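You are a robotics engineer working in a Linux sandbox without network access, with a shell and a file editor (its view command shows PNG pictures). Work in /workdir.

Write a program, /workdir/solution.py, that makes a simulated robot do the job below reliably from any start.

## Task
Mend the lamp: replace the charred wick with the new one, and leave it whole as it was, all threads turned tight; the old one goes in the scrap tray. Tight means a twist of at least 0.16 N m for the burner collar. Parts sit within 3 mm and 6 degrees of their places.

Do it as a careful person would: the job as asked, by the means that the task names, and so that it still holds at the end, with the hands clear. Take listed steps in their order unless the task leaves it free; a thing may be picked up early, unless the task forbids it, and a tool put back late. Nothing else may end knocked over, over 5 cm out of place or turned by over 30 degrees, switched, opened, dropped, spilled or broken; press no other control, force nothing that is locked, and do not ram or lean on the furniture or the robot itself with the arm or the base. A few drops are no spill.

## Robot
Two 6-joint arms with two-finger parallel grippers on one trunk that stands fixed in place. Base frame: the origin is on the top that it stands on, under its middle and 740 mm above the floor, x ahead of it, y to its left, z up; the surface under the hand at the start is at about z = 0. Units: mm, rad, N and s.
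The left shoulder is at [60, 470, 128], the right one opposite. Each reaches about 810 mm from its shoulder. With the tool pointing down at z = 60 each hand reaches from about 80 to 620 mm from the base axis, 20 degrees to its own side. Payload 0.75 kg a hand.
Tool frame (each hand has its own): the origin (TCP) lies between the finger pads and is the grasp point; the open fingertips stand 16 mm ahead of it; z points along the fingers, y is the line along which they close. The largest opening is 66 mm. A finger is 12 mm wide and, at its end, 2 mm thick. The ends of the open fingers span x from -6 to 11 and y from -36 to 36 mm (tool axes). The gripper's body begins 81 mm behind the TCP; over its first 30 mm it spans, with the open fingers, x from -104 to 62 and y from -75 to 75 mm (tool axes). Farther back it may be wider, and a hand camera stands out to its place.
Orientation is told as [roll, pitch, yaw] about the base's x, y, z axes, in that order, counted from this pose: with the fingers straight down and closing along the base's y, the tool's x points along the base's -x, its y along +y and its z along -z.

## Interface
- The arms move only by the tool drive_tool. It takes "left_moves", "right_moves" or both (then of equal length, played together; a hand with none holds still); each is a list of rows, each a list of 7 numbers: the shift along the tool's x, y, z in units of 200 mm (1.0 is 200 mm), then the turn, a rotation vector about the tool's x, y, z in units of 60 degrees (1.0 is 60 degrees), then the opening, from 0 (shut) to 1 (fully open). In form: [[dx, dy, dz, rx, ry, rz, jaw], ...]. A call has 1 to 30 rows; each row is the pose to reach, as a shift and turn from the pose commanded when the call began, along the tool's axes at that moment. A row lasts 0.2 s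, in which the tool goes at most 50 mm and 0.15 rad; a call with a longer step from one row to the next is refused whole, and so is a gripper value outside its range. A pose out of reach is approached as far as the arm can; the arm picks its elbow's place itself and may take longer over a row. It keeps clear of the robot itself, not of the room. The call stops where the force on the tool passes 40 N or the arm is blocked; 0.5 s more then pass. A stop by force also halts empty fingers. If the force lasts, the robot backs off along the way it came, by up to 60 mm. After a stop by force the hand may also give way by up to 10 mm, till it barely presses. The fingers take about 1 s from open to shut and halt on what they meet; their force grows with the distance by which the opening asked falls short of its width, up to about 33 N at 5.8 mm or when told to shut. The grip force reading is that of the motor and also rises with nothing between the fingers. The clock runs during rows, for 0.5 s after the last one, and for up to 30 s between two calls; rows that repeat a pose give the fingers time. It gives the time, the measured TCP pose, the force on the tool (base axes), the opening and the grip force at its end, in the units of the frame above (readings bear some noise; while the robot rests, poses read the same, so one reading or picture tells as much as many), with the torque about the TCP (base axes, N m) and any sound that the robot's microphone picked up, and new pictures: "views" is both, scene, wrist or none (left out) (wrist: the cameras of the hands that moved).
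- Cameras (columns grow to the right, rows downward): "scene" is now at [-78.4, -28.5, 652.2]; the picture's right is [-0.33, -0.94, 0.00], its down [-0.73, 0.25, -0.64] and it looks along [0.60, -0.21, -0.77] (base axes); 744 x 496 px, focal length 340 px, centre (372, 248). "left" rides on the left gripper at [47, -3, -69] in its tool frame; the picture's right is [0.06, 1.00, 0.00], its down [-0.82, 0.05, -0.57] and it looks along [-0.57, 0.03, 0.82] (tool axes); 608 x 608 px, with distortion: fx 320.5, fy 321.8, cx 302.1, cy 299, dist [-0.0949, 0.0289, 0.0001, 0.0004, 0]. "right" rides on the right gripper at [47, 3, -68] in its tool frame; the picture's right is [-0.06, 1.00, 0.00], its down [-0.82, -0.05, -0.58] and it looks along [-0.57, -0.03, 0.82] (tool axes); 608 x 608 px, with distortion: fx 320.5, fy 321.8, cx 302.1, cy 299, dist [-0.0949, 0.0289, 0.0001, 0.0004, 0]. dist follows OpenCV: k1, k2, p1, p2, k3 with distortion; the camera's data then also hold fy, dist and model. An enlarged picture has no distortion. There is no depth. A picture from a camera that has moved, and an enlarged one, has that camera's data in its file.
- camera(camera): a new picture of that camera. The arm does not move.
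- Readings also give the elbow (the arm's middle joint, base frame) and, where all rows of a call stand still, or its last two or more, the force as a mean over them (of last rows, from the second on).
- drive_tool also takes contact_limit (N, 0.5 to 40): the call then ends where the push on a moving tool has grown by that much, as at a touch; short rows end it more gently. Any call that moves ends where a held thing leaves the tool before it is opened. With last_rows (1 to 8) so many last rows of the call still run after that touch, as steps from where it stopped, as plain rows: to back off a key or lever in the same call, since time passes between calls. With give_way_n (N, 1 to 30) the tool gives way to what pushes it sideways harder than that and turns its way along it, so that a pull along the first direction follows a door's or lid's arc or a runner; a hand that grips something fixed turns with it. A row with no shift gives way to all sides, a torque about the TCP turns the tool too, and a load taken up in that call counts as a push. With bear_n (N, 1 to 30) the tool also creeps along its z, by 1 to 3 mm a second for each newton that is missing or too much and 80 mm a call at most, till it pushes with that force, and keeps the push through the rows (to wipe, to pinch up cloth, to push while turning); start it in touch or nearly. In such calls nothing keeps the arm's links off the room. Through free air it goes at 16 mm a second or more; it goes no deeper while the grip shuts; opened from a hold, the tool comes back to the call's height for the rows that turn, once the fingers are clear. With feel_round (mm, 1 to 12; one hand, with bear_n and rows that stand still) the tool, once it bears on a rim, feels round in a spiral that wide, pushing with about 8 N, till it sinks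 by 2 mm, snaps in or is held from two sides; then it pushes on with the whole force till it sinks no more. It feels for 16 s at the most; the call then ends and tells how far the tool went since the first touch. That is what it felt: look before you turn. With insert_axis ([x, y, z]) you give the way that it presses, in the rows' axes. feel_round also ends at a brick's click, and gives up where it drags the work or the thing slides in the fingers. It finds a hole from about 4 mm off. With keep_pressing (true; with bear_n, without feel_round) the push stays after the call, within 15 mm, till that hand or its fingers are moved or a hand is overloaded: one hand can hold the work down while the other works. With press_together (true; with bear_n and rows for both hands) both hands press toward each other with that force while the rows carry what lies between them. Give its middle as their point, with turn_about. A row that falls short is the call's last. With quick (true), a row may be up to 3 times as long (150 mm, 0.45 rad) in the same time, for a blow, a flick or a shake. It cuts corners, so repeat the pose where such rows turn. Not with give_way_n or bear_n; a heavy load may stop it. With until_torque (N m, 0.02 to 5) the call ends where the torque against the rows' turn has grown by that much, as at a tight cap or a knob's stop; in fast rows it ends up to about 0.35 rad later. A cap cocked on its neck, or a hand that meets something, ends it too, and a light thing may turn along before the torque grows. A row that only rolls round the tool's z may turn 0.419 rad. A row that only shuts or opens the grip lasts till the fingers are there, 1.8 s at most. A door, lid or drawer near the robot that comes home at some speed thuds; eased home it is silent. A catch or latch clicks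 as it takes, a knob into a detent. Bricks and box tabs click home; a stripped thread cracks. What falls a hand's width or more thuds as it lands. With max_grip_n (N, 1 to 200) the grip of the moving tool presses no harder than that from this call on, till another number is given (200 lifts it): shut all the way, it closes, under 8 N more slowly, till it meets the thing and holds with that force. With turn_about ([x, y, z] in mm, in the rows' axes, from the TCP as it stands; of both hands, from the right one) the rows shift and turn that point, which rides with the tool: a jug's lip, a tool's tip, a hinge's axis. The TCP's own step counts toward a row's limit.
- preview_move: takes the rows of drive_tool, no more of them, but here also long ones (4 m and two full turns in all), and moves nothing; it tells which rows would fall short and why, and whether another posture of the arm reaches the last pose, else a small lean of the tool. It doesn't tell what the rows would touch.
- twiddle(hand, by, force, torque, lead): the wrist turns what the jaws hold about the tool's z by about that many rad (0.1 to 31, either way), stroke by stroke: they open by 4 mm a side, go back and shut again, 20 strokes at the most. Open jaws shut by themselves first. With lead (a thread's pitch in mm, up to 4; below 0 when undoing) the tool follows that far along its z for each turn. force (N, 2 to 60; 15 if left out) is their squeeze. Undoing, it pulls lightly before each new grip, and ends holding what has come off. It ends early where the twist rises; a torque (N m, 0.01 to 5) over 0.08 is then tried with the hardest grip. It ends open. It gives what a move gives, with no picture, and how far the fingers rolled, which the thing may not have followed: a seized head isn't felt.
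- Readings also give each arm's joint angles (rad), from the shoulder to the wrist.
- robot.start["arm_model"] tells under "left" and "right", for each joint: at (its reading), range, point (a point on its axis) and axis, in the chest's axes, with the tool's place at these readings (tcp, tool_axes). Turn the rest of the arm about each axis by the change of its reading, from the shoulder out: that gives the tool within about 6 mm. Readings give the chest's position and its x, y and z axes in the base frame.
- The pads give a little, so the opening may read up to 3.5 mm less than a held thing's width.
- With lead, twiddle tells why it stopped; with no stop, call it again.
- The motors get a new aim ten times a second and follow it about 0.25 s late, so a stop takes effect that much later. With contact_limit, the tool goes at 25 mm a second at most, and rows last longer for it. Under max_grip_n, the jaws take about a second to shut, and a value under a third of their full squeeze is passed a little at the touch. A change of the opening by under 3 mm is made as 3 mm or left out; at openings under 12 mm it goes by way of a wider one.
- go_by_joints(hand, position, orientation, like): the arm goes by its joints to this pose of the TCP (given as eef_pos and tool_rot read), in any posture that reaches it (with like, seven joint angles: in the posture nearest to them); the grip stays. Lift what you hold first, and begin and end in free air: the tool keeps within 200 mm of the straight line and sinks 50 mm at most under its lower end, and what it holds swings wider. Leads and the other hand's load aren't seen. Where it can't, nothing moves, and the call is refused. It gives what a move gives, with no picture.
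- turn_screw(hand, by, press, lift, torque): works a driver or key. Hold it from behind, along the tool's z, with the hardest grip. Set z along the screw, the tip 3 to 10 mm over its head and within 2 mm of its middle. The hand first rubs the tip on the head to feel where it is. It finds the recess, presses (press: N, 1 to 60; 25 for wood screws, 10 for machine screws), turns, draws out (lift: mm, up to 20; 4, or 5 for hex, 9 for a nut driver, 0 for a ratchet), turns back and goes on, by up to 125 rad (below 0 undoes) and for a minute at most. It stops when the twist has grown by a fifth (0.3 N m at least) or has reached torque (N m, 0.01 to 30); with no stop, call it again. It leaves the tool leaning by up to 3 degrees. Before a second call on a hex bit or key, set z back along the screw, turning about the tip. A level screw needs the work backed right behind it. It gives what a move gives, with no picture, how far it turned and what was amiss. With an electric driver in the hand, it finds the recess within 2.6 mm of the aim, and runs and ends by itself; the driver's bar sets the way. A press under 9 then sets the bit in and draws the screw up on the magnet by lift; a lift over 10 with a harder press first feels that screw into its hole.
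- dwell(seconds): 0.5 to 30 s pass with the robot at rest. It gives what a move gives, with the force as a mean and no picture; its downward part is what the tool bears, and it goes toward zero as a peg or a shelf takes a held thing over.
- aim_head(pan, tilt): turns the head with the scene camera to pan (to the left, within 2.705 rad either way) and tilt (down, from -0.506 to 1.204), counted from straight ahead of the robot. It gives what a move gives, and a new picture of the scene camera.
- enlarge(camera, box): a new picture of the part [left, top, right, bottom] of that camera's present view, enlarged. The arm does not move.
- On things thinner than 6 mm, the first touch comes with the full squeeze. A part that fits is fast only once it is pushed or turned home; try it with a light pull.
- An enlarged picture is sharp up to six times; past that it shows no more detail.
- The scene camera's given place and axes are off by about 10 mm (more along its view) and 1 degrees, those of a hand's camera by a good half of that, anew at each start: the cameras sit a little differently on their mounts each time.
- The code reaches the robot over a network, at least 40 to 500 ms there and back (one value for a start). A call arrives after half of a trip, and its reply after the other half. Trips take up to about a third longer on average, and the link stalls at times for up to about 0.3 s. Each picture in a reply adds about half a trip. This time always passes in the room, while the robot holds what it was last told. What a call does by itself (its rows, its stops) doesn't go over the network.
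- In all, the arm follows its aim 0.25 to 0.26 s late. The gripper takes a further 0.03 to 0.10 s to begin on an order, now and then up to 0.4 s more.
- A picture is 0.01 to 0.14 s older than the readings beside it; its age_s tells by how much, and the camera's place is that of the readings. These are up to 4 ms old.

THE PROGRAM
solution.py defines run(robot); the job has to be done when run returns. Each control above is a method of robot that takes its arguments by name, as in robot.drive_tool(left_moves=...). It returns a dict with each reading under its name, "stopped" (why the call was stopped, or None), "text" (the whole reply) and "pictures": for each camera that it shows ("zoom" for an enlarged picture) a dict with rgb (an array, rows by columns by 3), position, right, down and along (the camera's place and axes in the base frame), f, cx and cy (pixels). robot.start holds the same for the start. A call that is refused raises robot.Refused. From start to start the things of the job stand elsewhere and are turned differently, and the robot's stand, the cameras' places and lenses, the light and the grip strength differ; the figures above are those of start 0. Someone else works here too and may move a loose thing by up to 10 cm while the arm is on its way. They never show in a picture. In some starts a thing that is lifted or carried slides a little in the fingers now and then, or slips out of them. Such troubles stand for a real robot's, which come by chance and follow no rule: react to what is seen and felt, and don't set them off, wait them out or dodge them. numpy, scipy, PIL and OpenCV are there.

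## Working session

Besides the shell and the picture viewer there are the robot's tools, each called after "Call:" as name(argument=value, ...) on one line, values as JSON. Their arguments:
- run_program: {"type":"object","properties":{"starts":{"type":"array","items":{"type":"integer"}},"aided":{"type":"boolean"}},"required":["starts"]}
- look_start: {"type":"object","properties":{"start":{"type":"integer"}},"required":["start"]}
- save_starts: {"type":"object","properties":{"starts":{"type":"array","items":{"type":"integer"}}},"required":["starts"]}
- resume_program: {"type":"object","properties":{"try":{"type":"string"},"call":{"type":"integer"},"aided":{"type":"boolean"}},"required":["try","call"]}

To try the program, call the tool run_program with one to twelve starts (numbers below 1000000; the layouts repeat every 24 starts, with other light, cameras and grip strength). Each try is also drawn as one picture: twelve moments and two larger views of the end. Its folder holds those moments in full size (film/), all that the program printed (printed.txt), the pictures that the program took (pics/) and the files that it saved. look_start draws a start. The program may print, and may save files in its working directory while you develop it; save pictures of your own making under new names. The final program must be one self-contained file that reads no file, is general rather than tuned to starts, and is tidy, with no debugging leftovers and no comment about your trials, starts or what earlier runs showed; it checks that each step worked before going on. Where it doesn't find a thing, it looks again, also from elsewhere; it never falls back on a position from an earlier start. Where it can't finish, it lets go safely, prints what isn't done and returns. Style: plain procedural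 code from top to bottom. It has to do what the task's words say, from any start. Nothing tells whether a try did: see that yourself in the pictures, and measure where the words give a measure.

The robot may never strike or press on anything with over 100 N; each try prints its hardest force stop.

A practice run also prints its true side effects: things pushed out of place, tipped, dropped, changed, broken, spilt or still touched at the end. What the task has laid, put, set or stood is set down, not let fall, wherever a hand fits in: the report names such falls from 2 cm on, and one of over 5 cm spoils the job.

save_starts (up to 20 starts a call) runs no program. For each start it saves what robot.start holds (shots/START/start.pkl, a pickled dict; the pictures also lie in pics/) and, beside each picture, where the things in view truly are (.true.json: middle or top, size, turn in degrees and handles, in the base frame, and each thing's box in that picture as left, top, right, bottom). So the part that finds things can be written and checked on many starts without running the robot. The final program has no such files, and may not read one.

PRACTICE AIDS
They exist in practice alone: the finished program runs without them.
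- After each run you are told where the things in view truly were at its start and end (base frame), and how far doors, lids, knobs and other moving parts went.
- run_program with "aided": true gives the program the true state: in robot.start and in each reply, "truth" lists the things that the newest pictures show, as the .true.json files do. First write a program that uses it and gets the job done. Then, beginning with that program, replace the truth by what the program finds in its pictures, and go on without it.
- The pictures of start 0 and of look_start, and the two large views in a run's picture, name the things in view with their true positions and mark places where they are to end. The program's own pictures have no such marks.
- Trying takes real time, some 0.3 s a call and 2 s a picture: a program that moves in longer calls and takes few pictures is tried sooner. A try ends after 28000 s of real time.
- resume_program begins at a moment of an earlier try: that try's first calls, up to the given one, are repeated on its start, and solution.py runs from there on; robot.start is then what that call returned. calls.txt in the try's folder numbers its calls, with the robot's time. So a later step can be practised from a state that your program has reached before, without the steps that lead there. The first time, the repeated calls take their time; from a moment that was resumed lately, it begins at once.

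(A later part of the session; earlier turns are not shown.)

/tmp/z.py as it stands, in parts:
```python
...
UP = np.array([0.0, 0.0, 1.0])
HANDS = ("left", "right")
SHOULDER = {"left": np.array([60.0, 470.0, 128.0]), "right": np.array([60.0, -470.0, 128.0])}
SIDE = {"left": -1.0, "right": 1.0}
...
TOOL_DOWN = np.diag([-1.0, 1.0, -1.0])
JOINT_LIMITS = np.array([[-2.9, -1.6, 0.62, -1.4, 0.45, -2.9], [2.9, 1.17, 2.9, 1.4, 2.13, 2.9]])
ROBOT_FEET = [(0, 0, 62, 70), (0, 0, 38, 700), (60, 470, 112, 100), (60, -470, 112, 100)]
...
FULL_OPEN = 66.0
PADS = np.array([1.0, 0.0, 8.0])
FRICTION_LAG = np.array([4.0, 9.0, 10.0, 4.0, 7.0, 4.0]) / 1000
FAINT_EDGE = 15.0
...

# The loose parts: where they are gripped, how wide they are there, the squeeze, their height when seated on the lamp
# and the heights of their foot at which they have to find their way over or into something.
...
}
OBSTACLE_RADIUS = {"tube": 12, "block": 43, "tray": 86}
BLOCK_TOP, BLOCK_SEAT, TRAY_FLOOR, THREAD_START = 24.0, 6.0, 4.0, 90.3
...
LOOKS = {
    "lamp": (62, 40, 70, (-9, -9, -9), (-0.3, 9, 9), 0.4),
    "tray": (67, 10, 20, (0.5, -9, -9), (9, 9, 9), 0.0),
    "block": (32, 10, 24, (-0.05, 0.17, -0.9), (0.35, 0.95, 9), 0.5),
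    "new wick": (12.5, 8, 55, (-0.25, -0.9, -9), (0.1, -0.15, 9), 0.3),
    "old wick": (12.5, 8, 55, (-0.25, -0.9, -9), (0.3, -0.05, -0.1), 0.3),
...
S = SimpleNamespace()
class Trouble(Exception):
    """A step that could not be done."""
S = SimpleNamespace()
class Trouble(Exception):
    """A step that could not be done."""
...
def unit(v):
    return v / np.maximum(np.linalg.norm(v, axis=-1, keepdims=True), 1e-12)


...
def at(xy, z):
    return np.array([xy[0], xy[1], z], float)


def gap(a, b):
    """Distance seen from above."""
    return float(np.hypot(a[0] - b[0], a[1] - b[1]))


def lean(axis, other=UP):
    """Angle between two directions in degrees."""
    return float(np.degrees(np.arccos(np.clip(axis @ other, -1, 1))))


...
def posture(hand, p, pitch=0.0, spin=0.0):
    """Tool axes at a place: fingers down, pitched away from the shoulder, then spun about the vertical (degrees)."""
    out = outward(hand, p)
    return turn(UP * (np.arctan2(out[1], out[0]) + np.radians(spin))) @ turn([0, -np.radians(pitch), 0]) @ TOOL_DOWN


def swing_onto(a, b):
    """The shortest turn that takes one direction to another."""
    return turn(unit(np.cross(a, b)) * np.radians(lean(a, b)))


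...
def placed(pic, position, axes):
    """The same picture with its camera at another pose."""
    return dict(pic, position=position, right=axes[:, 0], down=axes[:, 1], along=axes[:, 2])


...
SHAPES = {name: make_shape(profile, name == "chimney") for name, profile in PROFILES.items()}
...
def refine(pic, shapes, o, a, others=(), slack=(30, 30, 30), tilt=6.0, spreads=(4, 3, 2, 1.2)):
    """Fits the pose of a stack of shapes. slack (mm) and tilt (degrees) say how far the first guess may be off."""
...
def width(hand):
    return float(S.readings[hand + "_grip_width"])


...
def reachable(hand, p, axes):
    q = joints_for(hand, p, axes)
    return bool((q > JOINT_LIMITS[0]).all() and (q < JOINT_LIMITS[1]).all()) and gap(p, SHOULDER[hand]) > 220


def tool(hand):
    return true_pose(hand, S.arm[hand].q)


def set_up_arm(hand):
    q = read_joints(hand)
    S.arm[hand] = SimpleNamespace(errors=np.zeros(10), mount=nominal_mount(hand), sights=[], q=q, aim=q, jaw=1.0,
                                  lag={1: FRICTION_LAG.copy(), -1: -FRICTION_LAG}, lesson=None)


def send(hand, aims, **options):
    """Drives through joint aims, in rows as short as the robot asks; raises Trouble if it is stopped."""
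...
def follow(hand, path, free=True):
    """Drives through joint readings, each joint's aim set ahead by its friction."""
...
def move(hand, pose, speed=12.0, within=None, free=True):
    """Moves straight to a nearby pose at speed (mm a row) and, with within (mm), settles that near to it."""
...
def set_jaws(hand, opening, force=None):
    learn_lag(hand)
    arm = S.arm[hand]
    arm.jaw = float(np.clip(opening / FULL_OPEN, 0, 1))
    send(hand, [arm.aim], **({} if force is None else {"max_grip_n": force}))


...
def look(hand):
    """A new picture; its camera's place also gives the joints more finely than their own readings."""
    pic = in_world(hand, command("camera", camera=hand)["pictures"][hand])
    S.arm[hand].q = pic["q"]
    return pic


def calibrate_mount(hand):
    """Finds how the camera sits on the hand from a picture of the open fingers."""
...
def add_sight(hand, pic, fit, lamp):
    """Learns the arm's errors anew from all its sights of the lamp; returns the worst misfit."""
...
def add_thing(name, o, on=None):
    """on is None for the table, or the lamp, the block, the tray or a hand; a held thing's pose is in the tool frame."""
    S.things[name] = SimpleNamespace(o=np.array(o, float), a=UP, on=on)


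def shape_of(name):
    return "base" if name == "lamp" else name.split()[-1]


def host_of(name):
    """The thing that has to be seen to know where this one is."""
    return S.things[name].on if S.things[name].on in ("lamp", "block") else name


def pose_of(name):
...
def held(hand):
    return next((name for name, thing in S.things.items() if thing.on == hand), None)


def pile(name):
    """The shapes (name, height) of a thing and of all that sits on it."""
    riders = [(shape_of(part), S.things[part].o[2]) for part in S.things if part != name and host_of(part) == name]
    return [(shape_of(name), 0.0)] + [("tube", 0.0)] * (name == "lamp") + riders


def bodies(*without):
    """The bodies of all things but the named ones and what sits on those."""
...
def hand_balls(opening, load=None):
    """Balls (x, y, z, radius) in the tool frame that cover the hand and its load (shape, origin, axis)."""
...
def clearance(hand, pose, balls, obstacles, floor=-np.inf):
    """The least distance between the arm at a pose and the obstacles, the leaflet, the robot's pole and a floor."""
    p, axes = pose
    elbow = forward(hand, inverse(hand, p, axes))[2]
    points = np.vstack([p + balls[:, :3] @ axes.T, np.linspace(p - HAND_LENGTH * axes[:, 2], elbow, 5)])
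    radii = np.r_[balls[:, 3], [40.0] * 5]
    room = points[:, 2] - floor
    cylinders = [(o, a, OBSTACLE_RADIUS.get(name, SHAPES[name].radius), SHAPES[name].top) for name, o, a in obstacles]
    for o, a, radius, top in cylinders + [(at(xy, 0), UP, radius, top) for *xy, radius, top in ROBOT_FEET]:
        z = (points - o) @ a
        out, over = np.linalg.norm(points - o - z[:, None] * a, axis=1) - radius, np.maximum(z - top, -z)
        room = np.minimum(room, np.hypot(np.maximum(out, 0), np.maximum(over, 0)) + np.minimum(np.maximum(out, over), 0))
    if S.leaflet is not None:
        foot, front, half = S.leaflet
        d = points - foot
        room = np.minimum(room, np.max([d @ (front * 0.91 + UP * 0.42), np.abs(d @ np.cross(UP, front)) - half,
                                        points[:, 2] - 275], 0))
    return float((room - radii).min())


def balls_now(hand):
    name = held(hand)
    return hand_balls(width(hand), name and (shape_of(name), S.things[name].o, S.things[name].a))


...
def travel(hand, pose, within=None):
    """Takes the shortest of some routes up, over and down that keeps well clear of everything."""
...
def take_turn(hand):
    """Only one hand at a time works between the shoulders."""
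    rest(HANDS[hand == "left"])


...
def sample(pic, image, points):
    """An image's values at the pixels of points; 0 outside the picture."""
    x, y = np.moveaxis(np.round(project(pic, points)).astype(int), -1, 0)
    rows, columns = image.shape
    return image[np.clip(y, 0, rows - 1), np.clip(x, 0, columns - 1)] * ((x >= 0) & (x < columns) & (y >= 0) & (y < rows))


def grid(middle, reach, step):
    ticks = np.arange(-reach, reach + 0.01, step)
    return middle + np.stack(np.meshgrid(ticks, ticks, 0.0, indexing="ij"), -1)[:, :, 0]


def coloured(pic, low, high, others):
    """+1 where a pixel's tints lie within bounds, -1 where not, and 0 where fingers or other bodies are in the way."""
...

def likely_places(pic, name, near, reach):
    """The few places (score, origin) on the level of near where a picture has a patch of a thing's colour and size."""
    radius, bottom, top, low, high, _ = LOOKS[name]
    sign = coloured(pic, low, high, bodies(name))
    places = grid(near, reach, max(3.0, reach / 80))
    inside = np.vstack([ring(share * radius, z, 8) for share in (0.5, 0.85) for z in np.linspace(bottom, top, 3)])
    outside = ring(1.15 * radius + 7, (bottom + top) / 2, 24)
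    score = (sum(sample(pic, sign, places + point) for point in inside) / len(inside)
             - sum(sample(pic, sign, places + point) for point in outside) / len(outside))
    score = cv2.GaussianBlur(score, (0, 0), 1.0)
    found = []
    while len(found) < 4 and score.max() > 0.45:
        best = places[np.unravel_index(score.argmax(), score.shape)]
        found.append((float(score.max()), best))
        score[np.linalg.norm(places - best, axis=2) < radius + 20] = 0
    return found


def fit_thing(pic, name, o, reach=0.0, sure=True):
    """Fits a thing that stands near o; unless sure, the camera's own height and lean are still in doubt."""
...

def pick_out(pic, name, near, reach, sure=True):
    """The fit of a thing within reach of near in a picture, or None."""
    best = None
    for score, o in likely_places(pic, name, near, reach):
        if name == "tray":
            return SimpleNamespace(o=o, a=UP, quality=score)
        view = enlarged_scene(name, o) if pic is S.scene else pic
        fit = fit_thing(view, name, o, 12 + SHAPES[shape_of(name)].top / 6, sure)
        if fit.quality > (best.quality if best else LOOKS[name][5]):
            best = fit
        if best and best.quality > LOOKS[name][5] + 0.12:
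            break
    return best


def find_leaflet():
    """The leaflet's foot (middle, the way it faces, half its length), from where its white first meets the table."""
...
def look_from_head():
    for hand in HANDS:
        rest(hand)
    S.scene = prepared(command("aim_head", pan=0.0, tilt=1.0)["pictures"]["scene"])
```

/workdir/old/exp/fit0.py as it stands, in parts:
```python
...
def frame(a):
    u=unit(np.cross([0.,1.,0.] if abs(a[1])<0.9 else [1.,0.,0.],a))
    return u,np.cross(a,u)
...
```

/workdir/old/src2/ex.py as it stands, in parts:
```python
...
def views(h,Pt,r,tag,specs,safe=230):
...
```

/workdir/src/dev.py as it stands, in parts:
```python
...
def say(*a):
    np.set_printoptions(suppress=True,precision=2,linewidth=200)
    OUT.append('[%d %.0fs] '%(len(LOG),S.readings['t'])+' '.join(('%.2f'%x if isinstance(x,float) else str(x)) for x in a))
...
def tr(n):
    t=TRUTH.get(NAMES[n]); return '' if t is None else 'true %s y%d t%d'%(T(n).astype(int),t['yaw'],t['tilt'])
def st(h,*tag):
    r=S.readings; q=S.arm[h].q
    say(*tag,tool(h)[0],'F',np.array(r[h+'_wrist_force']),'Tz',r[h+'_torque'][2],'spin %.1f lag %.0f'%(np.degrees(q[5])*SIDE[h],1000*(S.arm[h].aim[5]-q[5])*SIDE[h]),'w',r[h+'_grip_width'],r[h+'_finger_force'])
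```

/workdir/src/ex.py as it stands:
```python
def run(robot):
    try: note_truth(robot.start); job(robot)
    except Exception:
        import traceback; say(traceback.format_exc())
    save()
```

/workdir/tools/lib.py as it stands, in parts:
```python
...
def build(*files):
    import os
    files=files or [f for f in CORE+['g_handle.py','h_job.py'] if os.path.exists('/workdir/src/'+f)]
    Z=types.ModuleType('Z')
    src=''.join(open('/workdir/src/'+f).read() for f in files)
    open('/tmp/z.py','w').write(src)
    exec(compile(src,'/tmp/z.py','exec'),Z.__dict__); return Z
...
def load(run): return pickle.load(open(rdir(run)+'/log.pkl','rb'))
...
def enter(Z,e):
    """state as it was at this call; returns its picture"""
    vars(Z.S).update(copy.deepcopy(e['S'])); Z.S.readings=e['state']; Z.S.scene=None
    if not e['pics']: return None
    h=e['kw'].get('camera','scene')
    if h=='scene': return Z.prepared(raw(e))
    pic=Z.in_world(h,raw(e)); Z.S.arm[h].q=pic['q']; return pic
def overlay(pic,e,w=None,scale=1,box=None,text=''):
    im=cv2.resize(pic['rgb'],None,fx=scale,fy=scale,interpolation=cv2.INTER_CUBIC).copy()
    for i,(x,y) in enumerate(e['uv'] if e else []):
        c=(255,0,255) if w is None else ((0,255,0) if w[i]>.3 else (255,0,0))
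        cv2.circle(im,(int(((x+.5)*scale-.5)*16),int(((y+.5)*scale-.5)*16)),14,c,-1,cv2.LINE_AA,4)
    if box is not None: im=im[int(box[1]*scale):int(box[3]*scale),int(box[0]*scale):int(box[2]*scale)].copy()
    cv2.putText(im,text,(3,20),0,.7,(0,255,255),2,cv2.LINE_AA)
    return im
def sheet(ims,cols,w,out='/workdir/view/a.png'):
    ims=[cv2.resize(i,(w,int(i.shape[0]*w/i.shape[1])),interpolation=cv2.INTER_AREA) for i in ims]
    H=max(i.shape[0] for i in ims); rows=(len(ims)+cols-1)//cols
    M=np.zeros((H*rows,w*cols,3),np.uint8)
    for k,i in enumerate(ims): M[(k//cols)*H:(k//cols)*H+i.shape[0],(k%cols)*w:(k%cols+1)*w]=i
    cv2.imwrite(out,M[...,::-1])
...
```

View /workdir/view/a.png

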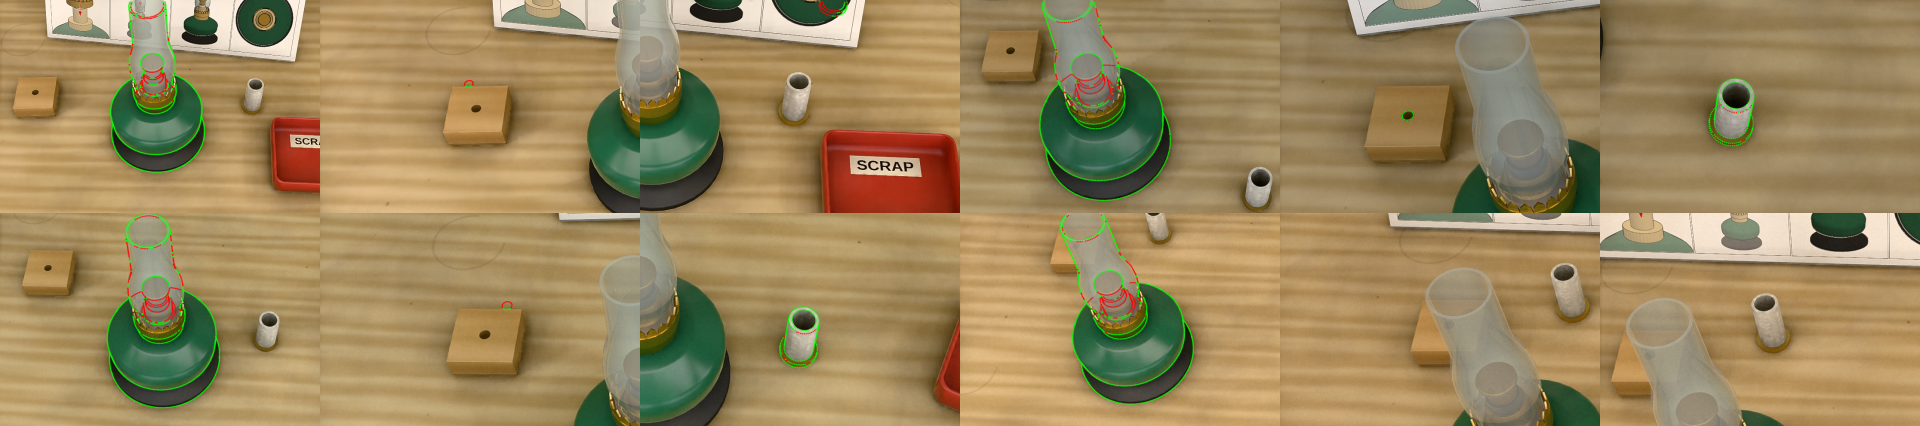

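```bash
cd /workdir; python3 - <<'E'
s=open('src/f_find.py').read()
s=s.replace('''def likely_places(''','''def on_table(places, margin=0.0):
    """Which places lie on the table's open part, before the leaflet."""
    ok = (places[..., 0] > 10 + margin) & (places[..., 0] < 680 - margin) & (np.abs(places[..., 1]) < 600 - margin)
    if S.leaflet is not None:
        foot, front, half = S.leaflet
        ok &= ((places - foot) @ front > 12 + margin) | (np.abs((places - foot) @ np.cross(UP, front)) > half + 60 + margin)
    return ok


def likely_places(''')
s=s.replace("score = cv2.GaussianBlur(score, (0, 0), 1.0)","score = cv2.GaussianBlur(score, (0, 0), 1.0) * on_table(places)")
s=s.replace("fit = fit_thing(view, name, o, 12 + SHAPES[shape_of(name)].top / 6, sure)","fit = fit_thing(view, name, o, 32 if name in (\"block\", \"chimney\") else 20, sure)")
s+='''

def find(hand, name, reach=130.0):
    """Looks for a thing where it was, then round about, and notes where it stands; returns the picture or None."""
    pic, thing = look(hand), S.things[name]
    fit = None if name == "tray" else fit_thing(pic, name, thing.o)
    if fit is None or fit.quality < LOOKS[name][5] + 0.12:
        fits = [f for f in (fit, pick_out(pic, name, at(thing.o, 0), reach)) if f and f.quality > LOOKS[name][5]]
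        fit = max(fits, key=lambda f: f.quality, default=None)
    say('find',hand,name,fit and fit.quality,fit and fit.o-thing.o,fit and lean(fit.a),fit and fit.o,tr(name)) #D
    if fit is None:
        return None
    thing.o, thing.a = fit.o, fit.a
    return pic


def view_of(hand, target, back, height, pitch, spin):
    """A pose from which the hand's camera sees a place, or None if it is out of reach or too near to something."""
    axes = posture(hand, target, pitch, spin)
    pose = at(target, height) + unit(at(axes[:, 0], 0)) * back, axes
    room = 22 if S.arm[hand].sights else 55
    if reachable(hand, *pose) and clearance(hand, pose, balls_now(hand), bodies(held(hand)), 60) > room:
        return pose
    return None


def calibrate(hand):
    """Looks at the lamp from each of the views that is open now and new to this arm, and learns the arm's errors."""
    arm, lamp = S.arm[hand], S.things["lamp"]
    for view in LAMP_VIEWS:
        pose = None if view in arm.views else view_of(hand, lamp.o, *view)
        if pose is None:
            continue
        take_turn(hand)
        travel(hand, pose)
        pic = look(hand)
        fit = pick_out(pic, "lamp", at(lamp.o, 0), 160, sure=False)
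        arm.views.append(view)
        say('view',hand,view,fit and fit.quality,fit and fit.o-lamp.o,fit and lean(fit.a)) #D
        if fit is None:
            continue
        if len(arm.sights) > 1 and gap(fit.o, lamp.o) > 25:
            arm.sights, lamp.o = [], at(fit.o, 0)
        add_sight(hand, pic, fit, lamp.o)
    if not arm.sights:
        raise Trouble(f"the {hand} hand's camera doesn't show the lamp")


def search(name):
    """Finds a thing anywhere on the table: from the head, and if that fails from the hands."""
    S.things.pop(name, None) if name not in ("lamp", "block") else None
    middle = np.array([340.0, 0.0, 0.0])
    look_from_head()
    fit = pick_out(S.scene, name, middle, 480)
    for hand in sorted(HANDS, key=lambda hand: hand != S.main):
        for x, y, spin in SEARCH_VIEWS if fit is None and not held(hand) else ():
            calibrate(hand)
            place = np.array([x, -SIDE[hand] * y, 0.0])
            pose = view_of(hand, place, 90, 285, 10, -SIDE[hand] * spin)
            if pose is not None:
                take_turn(hand)
                travel(hand, pose)
                fit = pick_out(look(hand), name, place, 240)
                if fit:
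                    break
    if fit is None:
        raise Trouble(f"the {name} is nowhere to be seen")
    say('search',name,fit.quality,fit.o,tr(name)) #D
    add_thing(name, at(fit.o, 0))


def survey():
    """Finds the leaflet, the lamp with its parts, the tray, the block and the new wick."""
    middle = np.array([340.0, 0.0, 0.0])
    look_from_head()
    find_leaflet()
    add_thing("lamp", middle)
    for name in ("old wick", "collar", "spreader", "gallery", "chimney"):
        add_thing(name, UP * PARTS[name].seat, "lamp")
    missing = []
    for name in ("lamp", "tray", "block", "new wick"):
        fit = pick_out(S.scene, name, middle, 400, sure=name != "lamp")
        say('survey',name,fit and fit.quality,fit and fit.o,tr(name)) #D
        if fit:
            add_thing(name, at(fit.o, 0))
        else:
            missing.append(name)
    if "lamp" in missing:
        raise Trouble("the lamp is nowhere to be seen")
    places = grid(middle, 600, 5.0)
    bare = sample(S.scene, coloured(S.scene, (-0.15, -0.22, -0.5), (0.15, 0.25, 0.4), bodies()), places) > 0
    S.bare = places[::4, ::4][(cv2.blur(bare.astype(np.float32), (19, 19)) > 0.96)[::4, ::4]]
    S.main = min(HANDS, key=lambda hand: gap(SHOULDER[hand], S.things["lamp"].o))
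    calibrate(S.main)
    for name in missing:
        search(name)
'''
s=s.replace('''def pick_out(pic, name, near, reach, sure=True):''','''def pick_out(pic, name, near, reach, sure=True):''')
open('src/f_find.py','w').write(s)

s=open('src/d_arm.py').read()
s=s.replace("sights=[], q=q, aim=q, jaw=1.0,\n                                  lag=","sights=[], views=[], q=q, aim=q,\n                                  jaw=1.0, lag=")
open('src/d_arm.py','w').write(s)

s=open('src/e_world.py').read()
s=s.replace("[(at(xy, 0), UP, radius, top) for *xy, radius, top in ROBOT_FEET]:","feet:")
s=s.replace("    for o, a, radius, top in cylinders +","    feet = [(at(xy + S.arm[hand].errors[8:], 0), UP, radius, top) for *xy, radius, top in ROBOT_FEET]\n    for o, a, radius, top in cylinders +")
open('src/e_world.py','w').write(s)

s=open('src/a_const.py').read()
s=s.replace("[-2.9, -1.6, 0.62,","[-2.9, -1.6, 0.52,").replace("PADS = np.array([1.0, 0.0, 8.0])\n","""HOVER = 20.0
STROKE = 220.0
THREAD_PITCH = 1.5
WRIST_STIFFNESS = 8.0

# Views of the lamp (mm back from it, height, pitch, spin) and of the table (x, y on the hand's own side, spin).
LAMP_VIEWS = [(180, 290, 5, 0), (280, 290, 15, 0), (180, 280, 10, 45), (180, 280, 10, -45), (200, 150, 10, 0),
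              (30, 300, 25, 0), (0, 205, 0, 0), (0, 205, 0, 85), (0, 205, 0, -85), (120, 200, 25, 0)]
SEARCH_VIEWS = [(400, 260, 0), (470, 100, 0), (200, 200, 0), (180, 30, 0), (330, -20, 0), (400, 450, 0), (400, 260, 60),
                (400, 120, -60)]
""")
open('src/a_const.py','w').write(s)

s=open('src/a2_shapes.py').read()
i=s.index('# The loose parts'); j=s.index('OBSTACLE_RADIUS')
s=s[:i]+'''# The loose parts: the height at which they are gripped, their width there, the squeeze, the hand's pitches that suit,
# their height when seated on the lamp, and the heights at which their foot has to find its way over or into something.
PARTS = {
    "chimney": SimpleNamespace(grip=108, width=41, force=16, pitches=(20, 30), seat=103, entries=(160, 123)),
    "gallery": SimpleNamespace(grip=11, width=57.5, force=16, pitches=(0, 12), seat=99, entries=(160, 131)),
    "spreader": SimpleNamespace(grip=35, width=27.5, force=16, pitches=(0, 15, 30), seat=123, entries=(141,)),
    "collar": SimpleNamespace(grip=11, width=53, force=18, pitches=(0,), seat=85, entries=(141, 132)),
    "old wick": SimpleNamespace(grip=43, width=24, force=12, pitches=(0, 15, 30), seat=85, entries=(141,)),
    "new wick": SimpleNamespace(grip=43, width=24, force=12, pitches=(0, 15, 30), seat=85, entries=(141,)),
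}
'''+s[j:]
open('src/a2_shapes.py','w').write(s)
E
cat > src/g_handle.py <<'E'


# ---------------------------------------------------------------- choosing hands, grips and places

def planned_grip(name, pitch):
    """A part's origin and axis in the tool frame when it is gripped as it should be."""
    a = posture("left", UP, pitch).T @ UP
    return np.array([float(name != "collar"), 0.0, 8.0]) - a * PARTS[name].grip, a


def grip_of(name):
    return S.things[name].o, S.things[name].a


def hold_pose(hand, grip, o, spin, up=UP):
    """The tool's pose at which a part in this grip stands with its origin at o."""
    axes = posture(hand, o, 0, spin)
    axes = swing_onto(axes @ grip[1], up) @ axes
    return o - axes @ grip[0], axes


def seat_of(name, host):
    """The height of a part's origin when it rests on the lamp, in the block or in the tray."""
    if host == "lamp":
        return THREAD_START if name == "collar" else PARTS[name].seat
    return BLOCK_SEAT if host == "block" else TRAY_FLOOR


def site_of(name, host):
    """A part's place on a host: its origin there and the height of what it has to be lifted over."""
    top = max(height + SHAPES[shape].top for shape, height in pile(host) if shape != shape_of(name))
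    return SimpleNamespace(host=host, o=S.things[host].o + UP * seat_of(name, host), top=top)


def table_site(o):
    return SimpleNamespace(host=None, o=o, top=30.0)


def present_site(name):
    return table_site(S.things[name].o) if host_of(name) == name else site_of(name, host_of(name))


def spin_at(hand, name, grip, site):
    """The spin at which a hand has most room to work at a site, or None if it can't."""
    best, balls, obstacles = (6.0, None), hand_balls(FULL_OPEN), bodies(name, site.host)
    for spin in (0, 30, -30, 60, -60, 85, -85):
        poses = [hold_pose(hand, grip, o, spin) for o in (site.o - 5 * UP, at(site.o, site.top + HOVER + 3))]
        if all(reachable(hand, *pose) for pose in poses):
            room = min(22, *(clearance(hand, pose, balls, obstacles) for pose in poses))
            best = max(best, (room - abs(spin) / 30, spin), key=lambda choice: choice[0])
            if room >= 22:
                break
    return best[1]


def carrier(name, *sites):
    """A hand and a grip that serve at all the sites, or None."""
    for pitch in PARTS[name].pitches:
        for hand in sorted(HANDS, key=lambda hand: hand != S.main):
            grip = planned_grip(name, pitch)
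            if not held(hand) and all(spin_at(hand, name, grip, site) is not None for site in sites):
                return hand, grip
    return None


def free_sites(name, hands):
    """Bare places on the table with room round them, the handiest for these hands first."""
    places = S.bare[on_table(S.bare, 70)]
    cost = np.linalg.norm(places - S.things["lamp"].o, axis=1)
    for hand in hands:
        reach = np.linalg.norm((places - SHOULDER[hand])[:, :2], axis=1)
        cost += 2 * np.maximum(reach - 430, 0) + 4 * np.maximum(300 - reach, 0)
    for shape, o, _ in bodies(name):
        least = OBSTACLE_RADIUS.get(shape, SHAPES[shape].radius) + SHAPES[shape_of(name)].radius + 30
        wanted = 200 if "chimney" in (name, shape) and o[2] < 50 else least + 30
        away = np.linalg.norm((places - o)[:, :2], axis=1)
        cost += np.where(away < least, np.inf, 5 * np.maximum(wanted - away, 0))
    cost += 5 * np.maximum(170 - np.linalg.norm(places, axis=1), 0)
    return [table_site(places[i]) for i in np.argsort(cost)[:60] if np.isfinite(cost[i])]


def plan_carry(name, goal):
    """Who takes a part, in what grip, and where to: straight to its goal, or to the table for the other hand."""
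    source, target = present_site(name), goal and site_of(name, goal)
    way = target and carrier(name, source, target)
    if way:
        return *way, target
    for site in free_sites(name, HANDS if goal else [S.main]):
        way = carrier(name, source, site)
        if way and (goal is None or carrier(name, site, target)):
            return *way, site
    raise Trouble(f"no hand can carry the {name} to the {goal or 'table'}")


# ---------------------------------------------------------------- picking and placing

def approach(hand, name, grip, site, host, height):
    """Brings the hand over a site, with the grip's origin at a height, till the host shows right below it."""
    for _ in range(5):
        site.o = at(S.things[host].o, site.o[2])
        spin = spin_at(hand, name, grip, site)
        if spin is None:
            raise Trouble(f"the {hand} hand can't get at the {host}")
        take_turn(hand)
        travel(hand, hold_pose(hand, grip, at(site.o, height), spin))
        if find(hand, host) is None:
            search(host)
        elif gap(site.o, S.things[host].o) < 15:
            return spin
    raise Trouble(f"the {host} keeps moving")


def fit_held(hand, pic, o, a, slack, tilt, spreads=(4, 3, 2, 1.2)):
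    """Fits the held part in the tool frame."""
    name, (p, axes) = held(hand), pic["tool"]
    others = [(shape, axes.T @ (origin - p), axes.T @ axis) for shape, origin, axis in bodies(name)]
    return refine(placed(pic, *S.arm[hand].mount), [(shape_of(name), 0.0)], o, a, others, slack, tilt, spreads)


def check_load(hand, pic):
    """Makes sure that the part is still between the fingers, and notes it if it has slid there."""
    name = held(hand)
    thing = S.things[name]
    if width(hand) < PARTS[name].width - 8:
        raise Trouble(f"the {name} slipped out")
    fit = fit_held(hand, pic, thing.seen.o, thing.seen.a, (5, 0.5, 5), (0.7, 5))
    say('load',name,'q %.2f/%.2f'%(fit.quality,thing.seen.quality),fit.o-thing.seen.o,'%.1f'%lean(fit.a,thing.seen.a),'w',width(hand),pose_of(name)[0],tr(name)) #D


def lower_onto(hand, name, grip, spin):
    """Lowers the open fingers round a part, looking on the way."""
    for above, within in ((22, None), (0, 0.7)):
        move(hand, hold_pose(hand, grip, pose_of(name)[0] + UP * above, spin), speed=8, within=within)
        if find(hand, host_of(name), 60) is None:
            raise Trouble(f"the {name} is no longer under the hand")
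    pose = hold_pose(hand, grip, pose_of(name)[0], spin)
    if np.linalg.norm(pose[0] - tool(hand)[0]) > 4:
        raise Trouble(f"the fingers didn't get round the {name}")
    if np.linalg.norm(pose[0] - tool(hand)[0]) > 0.9:
        move(hand, pose, within=0.6)


def close_on(hand, name, force):
    set_jaws(hand, 0, force)
    if abs(width(hand) - PARTS[name].width) > 4:
        raise Trouble(f"the fingers closed to {width(hand):.0f} mm on the {name}")


def take_over(hand, name):
    """Notes how a part that has just been gripped sits in the fingers."""
    pic, thing = look(hand), S.things[name]
    (o, a), (p, axes) = pose_of(name), pic["tool"]
    thing.on, thing.o, thing.a = hand, axes.T @ (o - p), axes.T @ a
    fit = fit_held(hand, pic, thing.o, thing.a, (1.5, 1.5, 0.5), 0.4)
    thing.seen = fit_held(hand, pic, fit.o, fit.a, (5, 0.5, 5), (0.7, 5))
    say('took',name,'w',width(hand),thing.o,'tight',fit.o-thing.o,'%.1f'%lean(fit.a,thing.a),'q',fit.quality,'loose',thing.seen.o-thing.o,'%.1f'%lean(thing.seen.a,thing.a),tr(name)) #D
    thing.o, thing.a = fit.o, fit.a


def lift(hand, by, speed=6.0):
    p, axes = tool(hand)
    move(hand, (p + UP * by, axes), speed)


def pick(hand, name, grip):
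    site = present_site(name)
    calibrate(hand)
    set_jaws(hand, FULL_OPEN)
    summit = max(site.top, site.o[2] + SHAPES[shape_of(name)].top)
    spin = approach(hand, name, grip, site, host_of(name), summit + HOVER + 8 - PARTS[name].grip)
    if name == "collar" and site.host == "lamp":
        unscrew(hand)
    else:
        lower_onto(hand, name, grip, spin)
        close_on(hand, name, PARTS[name].force)
        take_over(hand, name)
    lift(hand, site.top + HOVER - pose_of(name)[0][2])
    check_load(hand, look(hand))


def sink(hand, pose):
    """Goes slowly down to a pose; returns how far above it the tool stays."""
    move(hand, pose, speed=2.5, free=False)
    look(hand)
    return tool(hand)[0][2] - pose[0][2]


def set_down(hand, name, o, spin):
    """Lowers the held part till it bears on something near o; returns the height of its origin there."""
    move(hand, hold_pose(hand, grip_of(name), o + 5 * UP, spin), speed=5, free=False)
    for depth in (3.5, 6, 8.5, 11):
        short = sink(hand, hold_pose(hand, grip_of(name), o - depth * UP, spin))
        st(hand,'set down',name,depth,short,pose_of(name)[0]-o) #D
        if short > 2.2:
            follow(hand, [S.arm[hand].q], free=False)
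            return pose_of(name)[0][2]
    raise Trouble(f"the {name} found nothing to stand on")


def let_go(hand, name, on, o, top):
    """Opens the fingers and draws them up, clear of a height."""
    set_jaws(hand, FULL_OPEN)
    add_thing(name, o, on)
    lift(hand, max(top + HOVER + 16 - tool(hand)[0][2], 0), speed=10)


def align(hand, name, host, height, spin, aside=0.0):
    """Brings the held part's foot onto a host's axis at a height, by what the camera shows of both."""
    for _ in range(4):
        o, a = pose_of(host)
        pose = hold_pose(hand, grip_of(name), o + a * height + aside * unit(at(tool(hand)[1][:, 0], 0)), spin, a)
        miss = pose_of(name)[0] - (pose[0] + pose[1] @ S.things[name].o)
        say('align',name,height,miss) #D
        if np.linalg.norm(miss[:2]) < 0.45 and abs(miss[2]) < 2:
            break
        move(hand, pose, speed=5)
        pic = look(hand)
        fit = fit_thing(pic, host, o)
        say('host',fit.quality,fit.o-o,lean(fit.a)) #D
        if fit.quality > LOOKS[host][5]:
            S.things[host].o, S.things[host].a = fit.o, fit.a
        check_load(hand, pic)


def thread(hand, name, host, entry, spin):
    """Gets the held part's foot past an entry, trying a little to either side where it meets a rim."""
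    for aside in (0, 1, -1, 2, -2, 3, -3):
        align(hand, name, host, entry + 4, spin, aside)
        o, a = pose_of(host)
        shift = aside * unit(at(tool(hand)[1][:, 0], 0))
        short = sink(hand, hold_pose(hand, grip_of(name), o + a * (entry - 5) + shift, spin, a))
        st(hand,'entry',name,entry,aside,'short',short,tr(name)) #D
        if short < 2.2:
            return
        lift(hand, 4, speed=3)
    raise Trouble(f"the {name} doesn't go onto the {host}")


def put(hand, name, site):
    part, host = PARTS[name], site.host
    top = max(site.top, site.o[2] + SHAPES[shape_of(name)].top)
    if host is None:
        spin = spin_at(hand, name, grip_of(name), site)
        travel(hand, hold_pose(hand, grip_of(name), at(site.o, site.top + HOVER), spin))
    else:
        spin = approach(hand, name, grip_of(name), site, host, site.top + HOVER)
    check_load(hand, look(hand))
    for entry in {"lamp": part.entries, "block": (BLOCK_TOP,)}.get(host, ()):
        thread(hand, name, host, entry, spin)
    o = site.o if host is None else site_of(name, host).o
    height = set_down(hand, name, o, spin)
    if host in ("lamp", "block"):
        let_go(hand, name, host, UP * seat_of(name, host), top)
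    else:
        let_go(hand, name, host, at(pose_of(name)[0], height), top)
    find(hand, host_of(name))
    say('PUT',name,host,height-o[2],tr(name),tr('lamp')) #D


def bring(name, goal):
    while True:
        hand, grip, site = plan_carry(name, goal)
        say('PLAN',name,goal,hand,round(lean(grip[1],-UP)),site.host,site.o) #D
        pick(hand, name, grip)
        put(hand, name, site)
        if site.host == goal:
            return


# ---------------------------------------------------------------- the collar's thread

def roll(hand, degrees, step=19.0):
    """Turns the wrist alone, anticlockwise from above; returns the twist that stays on it in N m."""
    arm, count = S.arm[hand], int(np.ceil(abs(degrees) / step))
    change = -SIDE[hand] * np.radians(degrees) * np.eye(6)[5]
    send(hand, [arm.aim + change * (k + 1) / count for k in range(count)])
    return WRIST_STIFFNESS * ((arm.aim[5] - arm.q[5]) * np.sign(change[5]) - FRICTION_LAG[5])


def spin_of(hand):
    return -SIDE[hand] * np.degrees(S.arm[hand].q[5] + S.arm[hand].errors[5])


def grip_collar(hand, spin, force):
    """Takes a new hold of the collar's ring with the wrist at a spin."""
    set_jaws(hand, FULL_OPEN)
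    roll(hand, spin - spin_of(hand))
    if find(hand, "lamp", 40) is None:
        raise Trouble("the lamp is no longer under the hand")
    move(hand, hold_pose(hand, planned_grip("collar", 0), pose_of("collar")[0], spin), within=0.6)
    close_on(hand, "collar", force)


def unscrew(hand):
    """Turns the collar till it comes free, and ends holding it."""
    collar = S.things["collar"]
    lower_onto(hand, "collar", planned_grip("collar", 0), 0)
    for stroke in range(14):
        grip_collar(hand, -STROKE / 2, 30 if stroke == 0 else PARTS["collar"].force)
        twist = roll(hand, 20, step=4)
        st(hand,'undo',stroke,twist,tr('collar'),tr('lamp')) #D
        roll(hand, STROKE - 20 if stroke < 6 else STROKE / 2 - 20)
        collar.o = UP * min(collar.o[2] + THREAD_PITCH * STROKE / 360, THREAD_START)
        if stroke >= 6:
            find(hand, "lamp", 40)
            take_over(hand, "collar")
            return
E
cat > src/x1.py <<'E'
def start(robot):
    S.robot, S.readings, S.arm, S.things, S.leaflet = robot, robot.start, {}, {}, None
    for hand in HANDS:
        set_up_arm(hand)
        calibrate_mount(hand)
    survey()
def job(robot):
    start(robot)
    for name,goal in (('chimney',None),('gallery',None),('spreader','block'),('collar',None),('old wick','tray'),('new wick','lamp'),('collar','lamp')):
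        bring(name,goal)
E
cat > tools/mk.sh <<'E'
#!/bin/bash
cd /workdir/src; cat a_const.py a2_shapes.py b_geom.py c_see.py d_arm.py e_world.py f_find.py g_handle.py "$@" > ../solution.py; python3 -m py_compile ../solution.py
E
sed -i "s/    open('\/tmp\/z.py','w').write(src)/    src=''.join(l for l in src.splitlines(True) if not l.rstrip().endswith('#D'))\n    open('\/tmp\/z.py','w').write(src)/" tools/lib.py
tools/mk.sh dev.py ex.py x1.py; python3 -m pyflakes solution.py 2>&1 | head
```

```text
python3.13: No module named pyflakes
```

Call:
run_program(starts=[24,25], aided=true)

```text
start 24: the program ran to its end; ended at 116 s after 66 calls; force stops 0; side effects: lamp old wick is still touched; lamp spreader is still touched; picture: runs/014_start24/film.png
truly, at the start (base frame, mm): oil lamp base middle [338.0, 31.0, 71.0], turned -83.0 degrees; new wick middle [381.0, -114.0, 28.0], turned 149.0 degrees; flame spreader middle [338.0, 31.0, 142.0], turned -83.0 degrees; chimney gallery middle [338.0, 31.0, 111.0], turned -84.0 degrees; glass chimney middle [338.0, 31.0, 178.0], turned -84.0 degrees; burner collar middle [338.0, 31.0, 108.0], turned -83.0 degrees; charred wick middle [338.0, 31.0, 113.0], turned -83.0 degrees; scrap tray top [282.0, -198.0, 4.0], turned -94.0 degrees; scrap tray middle [282.0, -198.0, 15.0], turned -94.0 degrees; spreader block middle [400.0, 220.0, 12.0], turned -90.0 degrees; lamp leaflet middle [596.0, -1.0, 133.0], turned -99.0 degrees
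truly, at the end (base frame, mm): oil lamp base middle [338.0, 31.0, 71.0], turned -83.0 degrees; new wick middle [381.0, -114.0, 28.0], turned 149.0 degrees; flame spreader middle [338.0, 32.0, 142.0], turned -84.0 degrees; chimney gallery middle [339.0, 32.0, 111.0], turned -83.0 degrees; glass chimney middle [158.0, 114.0, 75.0], turned -101.0 degrees; burner collar middle [338.0, 31.0, 108.0], turned -84.0 degrees; charred wick middle [338.0, 32.0, 113.0], turned -83.0 degrees; scrap tray top [282.0, -198.0, 4.0], turned -94.0 degrees; spreader block middle [400.0, 220.0, 12.0], turned -90.0 degrees; lamp leaflet middle [596.0, -1.0, 133.0], turned -99.0 degrees; scrap tray middle [282.0, -198.0, 15.0], turned -94.0 degrees

start 25: the program ran to its end; ended at 83 s after 41 calls; force stops 0; side effects: none; picture: runs/014_start25/film.png
truly, at the start (base frame, mm): oil lamp base middle [238.0, 98.0, 71.0], turned -91.0 degrees; new wick middle [168.0, -67.0, 28.0], turned -29.0 degrees; flame spreader middle [238.0, 98.0, 142.0], turned -91.0 degrees; chimney gallery middle [238.0, 98.0, 111.0], turned -91.0 degrees; glass chimney middle [238.0, 98.0, 178.0], turned -91.0 degrees; burner collar middle [238.0, 98.0, 108.0], turned -91.0 degrees; charred wick middle [238.0, 98.0, 113.0], turned -91.0 degrees; scrap tray top [349.0, -234.0, 4.0], turned -94.0 degrees; spreader block middle [350.0, 220.0, 12.0], turned -90.0 degrees; lamp leaflet middle [578.0, 92.0, 133.0], turned -81.0 degrees; scrap tray middle [349.0, -234.0, 15.0], turned -94.0 degrees
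truly, at the end (base frame, mm): oil lamp base middle [238.0, 98.0, 71.0], turned -91.0 degrees; new wick middle [168.0, -67.0, 28.0], turned -29.0 degrees; flame spreader middle [238.0, 98.0, 142.0], turned -91.0 degrees; chimney gallery middle [238.0, 98.0, 111.0], turned -91.0 degrees; glass chimney middle [238.0, 98.0, 178.0], turned -91.0 degrees; burner collar middle [238.0, 98.0, 108.0], turned -91.0 degrees; charred wick middle [238.0, 98.0, 113.0], turned -91.0 degrees; scrap tray top [349.0, -234.0, 4.0], turned -94.0 degrees; spreader block middle [350.0, 220.0, 12.0], turned -90.0 degrees; scrap tray middle [349.0, -234.0, 15.0], turned -94.0 degrees
```

```bash
cd /workdir; cat runs/014_start24/say.txt | cut -c1-190; echo; tail -n 28 runs/014_start25/say.txt | cut -c1-190
```

```text
[6 10s] survey lamp 0.58 [343.25  36.86   0.48] true [338  31   0] y-83 t0
[6 10s] survey tray 1.47 [ 300. -195.    0.] true [ 282 -198    0] y-94 t0
[7 10s] survey block 0.78 [399.91 226.83   0.02] true [400 220   0] y-90 t0
[8 10s] survey new wick 0.68 [ 390.73 -108.4    -0.03] true [ 381 -114    0] y149 t0
[10 15s] view left (180, 290, 5, 0) 0.55 [-11.7    3.    -2.58] 2.32
[12 18s] view left (280, 290, 15, 0) 0.58 [ 0.68  0.29 -1.77] 0.17
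[14 22s] view left (180, 280, 10, 45) 0.55 [-0.1  -2.08  0.57] 0.32
[16 28s] view left (180, 280, 10, -45) 0.63 [-0.49  1.44 -3.35] 0.42
[18 32s] view left (200, 150, 10, 0) 0.63 [-1.2  -0.73  0.62] 0.38
[20 36s] view left (30, 300, 25, 0) 0.44 [0.31 1.06 0.32] 0.37
[22 40s] view left (120, 200, 25, 0) 0.57 [-1.08  0.43  0.74] 0.46
[22 40s] PLAN chimney None left 20 None [160. 120.   0.]
[25 46s] find left lamp 0.43 [0.04 0.16 0.01] 0.35 [343.3   37.01   0.01] true [338  31   0] y-83 t0
[27 49s] find left lamp 0.43 [-0.39  0.56  0.23] 0.38 [342.91  37.57   0.24] true [338  31   0] y-83 t0
[31 54s] find left lamp 0.43 [-0.12  0.13 -0.02] 0.42 [342.78  37.7    0.22] true [338  31   0] y-83 t0
[33 56s] took chimney w 41.30 [ 36.94   1.03 109.7 ] tight [-1.22 -1.1  -0.36] 0.5 q 0.41 loose [-1.22 -1.15 -0.37] 0.6 true [338  30 103] y-83 t1
[35 61s] load chimney q 0.39/0.41 [ 0.07 -0.32 -0.01] 0.1 w 41.30 [343.    36.45 179.3 ] true [337  30 178] y-83 t1
[37 66s] load chimney q 0.35/0.41 [ 0.25 -0.22 -0.25] 0.2 w 41.30 [160.34 120.6   51.95] true [154 116  49] y-100 t2
[40 71s] set down chimney 3.50 6.01 [ 3.11 -4.94  2.65] [159.81 121.59 117.44] F [-0.4  4.8  7.7] Tz -0.06 spin -1.5 lag 0 w 41.30 15.10
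[44 77s] find left chimney 0.46 [-1.22  4.   -1.57] 0.38 [162.49 118.75   1.16] true [158 114   0] y-101 t0
[44 77s] PUT chimney None 2.72 true [158 114   0] y-101 t0 true [338  31   0] y-83 t0
[44 77s] PLAN gallery None left 0 None [280. 280.   0.]
[46 81s] view left (0, 205, 0, 0) 0.68 [ 0.26 -1.42 -0.51] 0.38
[48 86s] view left (0, 205, 0, 85) 0.69 [-0.66 -0.49 -0.3 ] 0.49
[50 93s] view left (0, 205, 0, -85) 0.70 [-0.56 -1.73 -0.11] 0.63
[53 98s] find left lamp 0.72 [ 0.01 -0.52 -0.35] 0.29 [342.8   37.18  -0.13] true [338  31   0] y-83 t0
[55 102s] find left lamp 0.69 [-0.35 -0.17  0.01] 0.28 [342.45  37.01  -0.12] true [338  31   0] y-83 t0
[59 106s] find left lamp 0.67 [-0.25  0.49  0.24] 0.29 [342.2   37.5    0.12] true [338  31   0] y-83 t0
[65 113s] took gallery w 56.90 [-1.98  0.88 17.22] tight [-0.51 -0.97  0.19] 0.1 q 0.64 loose [-0.5  -0.99  0.38] 0.4 true [337  31  99] y-84 t0
[66 116s] STOPPED drive_tool stopped in row 8 (left hand): the held thing left the tool; the commanded pose is now the measured one
[66 116s] Traceback (most recent call last):
  File "solution.py", line 1336, in run
    try: note_truth(robot.start); job(robot)
                                  ~~~^^^^^^^
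  File "solution.py", line 1349, in job
    bring(name,goal)
    ~~~~~^^^^^^^^^^^
  File "solution.py", line 1252, in bring
    pick(hand, name, grip)
    ~~~~^^^^^^^^^^^^^^^^^^
  File "solution.py", line 1165, in pick
    lift(hand, site.top + HOVER - pose_of(name)[0][2])
    ~~~~^^^^^^^^^^^^^^^^^^^^^^^^^^^^^^^^^^^^^^^^^^^^^^
  File "solution.py", line 1150, in lift
    move(hand, (p + UP * by, axes), speed)
    ~~~~^^^^^^^^^^^^^^^^^^^^^^^^^^^^^^^^^^
  File "solution.py", line 573, in move
    follow(hand, path, free)
    ~~~~~~^^^^^^^^^^^^^^^^^^
  File "solution.py", line 554, in follow
    send(hand, aims + aims[-1:])
    ~~~~^^^^^^^^^^^^^^^^^^^^^^^^
  File "solution.py", line 521, in send
    raise Trouble(f"the {hand} arm was stopped: {stopped}")
<run_path>.Trouble: the left arm was stopped: stopped in row 8 (left hand): the held thing left the tool; the commanded pose is now the measured one


[15 25s] view left (120, 200, 25, 0) 0.54 [-0.33 -0.8   0.89] 0.23
[15 25s] PLAN chimney None left 20 None [360. 460.   0.]
[18 31s] find left lamp None None None None true [238  98   0] y-91 t0
[21 37s] search lamp 0.53 [232.07 120.47  -0.04] true [238  98   0] y-91 t0
[23 42s] find left lamp None None None None true [238  98   0] y-91 t0
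[26 49s] search lamp 0.54 [232.06 120.47  -0.05] true [238  98   0] y-91 t0
[28 54s] find left lamp None None None None true [238  98   0] y-91 t0
[31 60s] search lamp 0.53 [232.07 120.47  -0.04] true [238  98   0] y-91 t0
[33 65s] find left lamp None None None None true [238  98   0] y-91 t0
[36 72s] search lamp 0.53 [232.06 120.47  -0.03] true [238  98   0] y-91 t0
[38 77s] find left lamp None None None None true [238  98   0] y-91 t0
[41 83s] search lamp 0.54 [232.06 120.47  -0.03] true [238  98   0] y-91 t0
[41 83s] Traceback (most recent call last):
  File "solution.py", line 1336, in run
    try: note_truth(robot.start); job(robot)
                                  ~~~^^^^^^^
  File "solution.py", line 1349, in job
    bring(name,goal)
    ~~~~~^^^^^^^^^^^
  File "solution.py", line 1252, in bring
    pick(hand, name, grip)
    ~~~~^^^^^^^^^^^^^^^^^^
  File "solution.py", line 1158, in pick
    spin = approach(hand, name, grip, site, host_of(name), summit + HOVER + 8 - PARTS[name].grip)
  File "solution.py", line 1098, in approach
    raise Trouble(f"the {host} keeps moving")
<run_path>.Trouble: the lamp keeps moving
```

```bash
cd /workdir/tools; cat > v.py <<'E'
"""v.py run:k[:name] ... -> pictures at calls with the fit of a thing"""
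from lib import *
Z=build(); ims=[]; cache={}
for a in sys.argv[1:]:
    run,k,*n=a.split(':'); L=cache.setdefault(run,None) or load(run); cache[run]=L
    k=int(k)-1
    while not L[k]['pics']: k-=1
    pic=enter(Z,L[k]); f=None
    if n:
        n=n[0].replace('_',' '); t=Z.S.things[n]
        if t.on in Z.HANDS:
            f=Z.fit_held(t.on,pic,t.o,t.a,(5,.5,5),(.7,5))
        else: f=Z.fit_thing(pic,n,t.o)
        print(a,k+1,'q %.2f'%f.quality,f.o-t.o,len(f.weights))
    ims.append(overlay(pic,f and f.edges,f and f.weights,text='%s %d'%(run[-2:],k+1)))
sheet(ims,min(4,len(ims)),480 if len(ims)>2 else 608)
E
python3 v.py 014_start25:18:lamp 014_start24:25:lamp 014_start24:65 014_start24:37:chimney; cp ../view/a.png ../view/b.png; ls ../runs/014_start24/film; python3 - <<'E'
from lib import *
L=load('014_start24')
for e in L[-7:]: print(e['name'],e['chain'],e['state']['left_grip_width'],e['state']['left_finger_force'],e['state']['left_eef_pos'],e['state']['left_wrist_force'])
print(L[-1]['text'][:600])
E
```

```text
014_start25:18:lamp 18 q 0.38 [-1.17  0.71  0.63] 1010
014_start24:25:lamp 25 q 0.43 [ 0.06  0.14 -0.01] 979
014_start24:37:chimney 37 q 0.35 [ 0.22 -0.25 -0.3 ] 379
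00_0s.png
01_10s.png
02_15s.png
03_28s.png
04_42s.png
05_56s.png
06_66s.png
07_77s.png
08_93s.png
09_104s.png
10_110s.png
11_116s.png
drive_tool send<follow<move<lower_onto<pick<bring<job 66.0 0.0 [339.6, 35.9, 122.5] [-2.6, 2.4, -0.5]
drive_tool send<follow<move<lower_onto<pick<bring<job 66.0 0.1 [341.1, 36.9, 122.5] [2.9, -4.2, -0.5]
drive_tool send<follow<move<lower_onto<pick<bring<job 66.0 0.1 [342.5, 36.6, 122.5] [5.6, -7.6, 1.1]
drive_tool send<follow<move<lower_onto<pick<bring<job 66.0 0.1 [338.6, 37.4, 119.8] [4.5, -6.7, -2.0]
drive_tool send<set_jaws<close_on<pick<bring<job 56.9 15.4 [339.0, 38.4, 120.2] [7.8, -10.5, 1.0]
camera look<take_over<pick<bring<job 56.9 15.4 [339.0, 38.4, 120.2] [7.8, -10.5, 1.0]
drive_tool send<follow<move<lift<pick<bring<job 24.2 4.8 [339.7, 39.3, 156.0] [-5.6, 9.3, -0.2]
t: 116.1
left_eef_pos: [339.7, 39.3, 156.0]
left_tool_rot: [-0.024, 0.037, -0.974]
left_wrist_force: [-5.6, 9.3, -0.2]
left_torque: [-0.13, -0.15, 0.02]
left_grip_width: 24.2
left_finger_force: 4.8
left_joint angles: [0.986, 0.611, 0.0, 0.906, 0.024, 1.662, 0.012]
left_elbow: [181.9, 286.1, 340.0]
right_eef_pos: [297.8, -473.2, 322.3]
right_tool_rot: [0.012, -0.003, -0.002]
right_wrist_force: [0.1, -0.8, 0.5]
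right_torque: [0.02, 0.03, -0.02]
right_grip_width: 66.0
right_finger_force: 0.0
right_joint angles: [-0.024, -0.354, 0.0, 1.614, 0.014, 1.88, -0.019]
right_elbow: [12.1, -469.1, 430.2]
l
```

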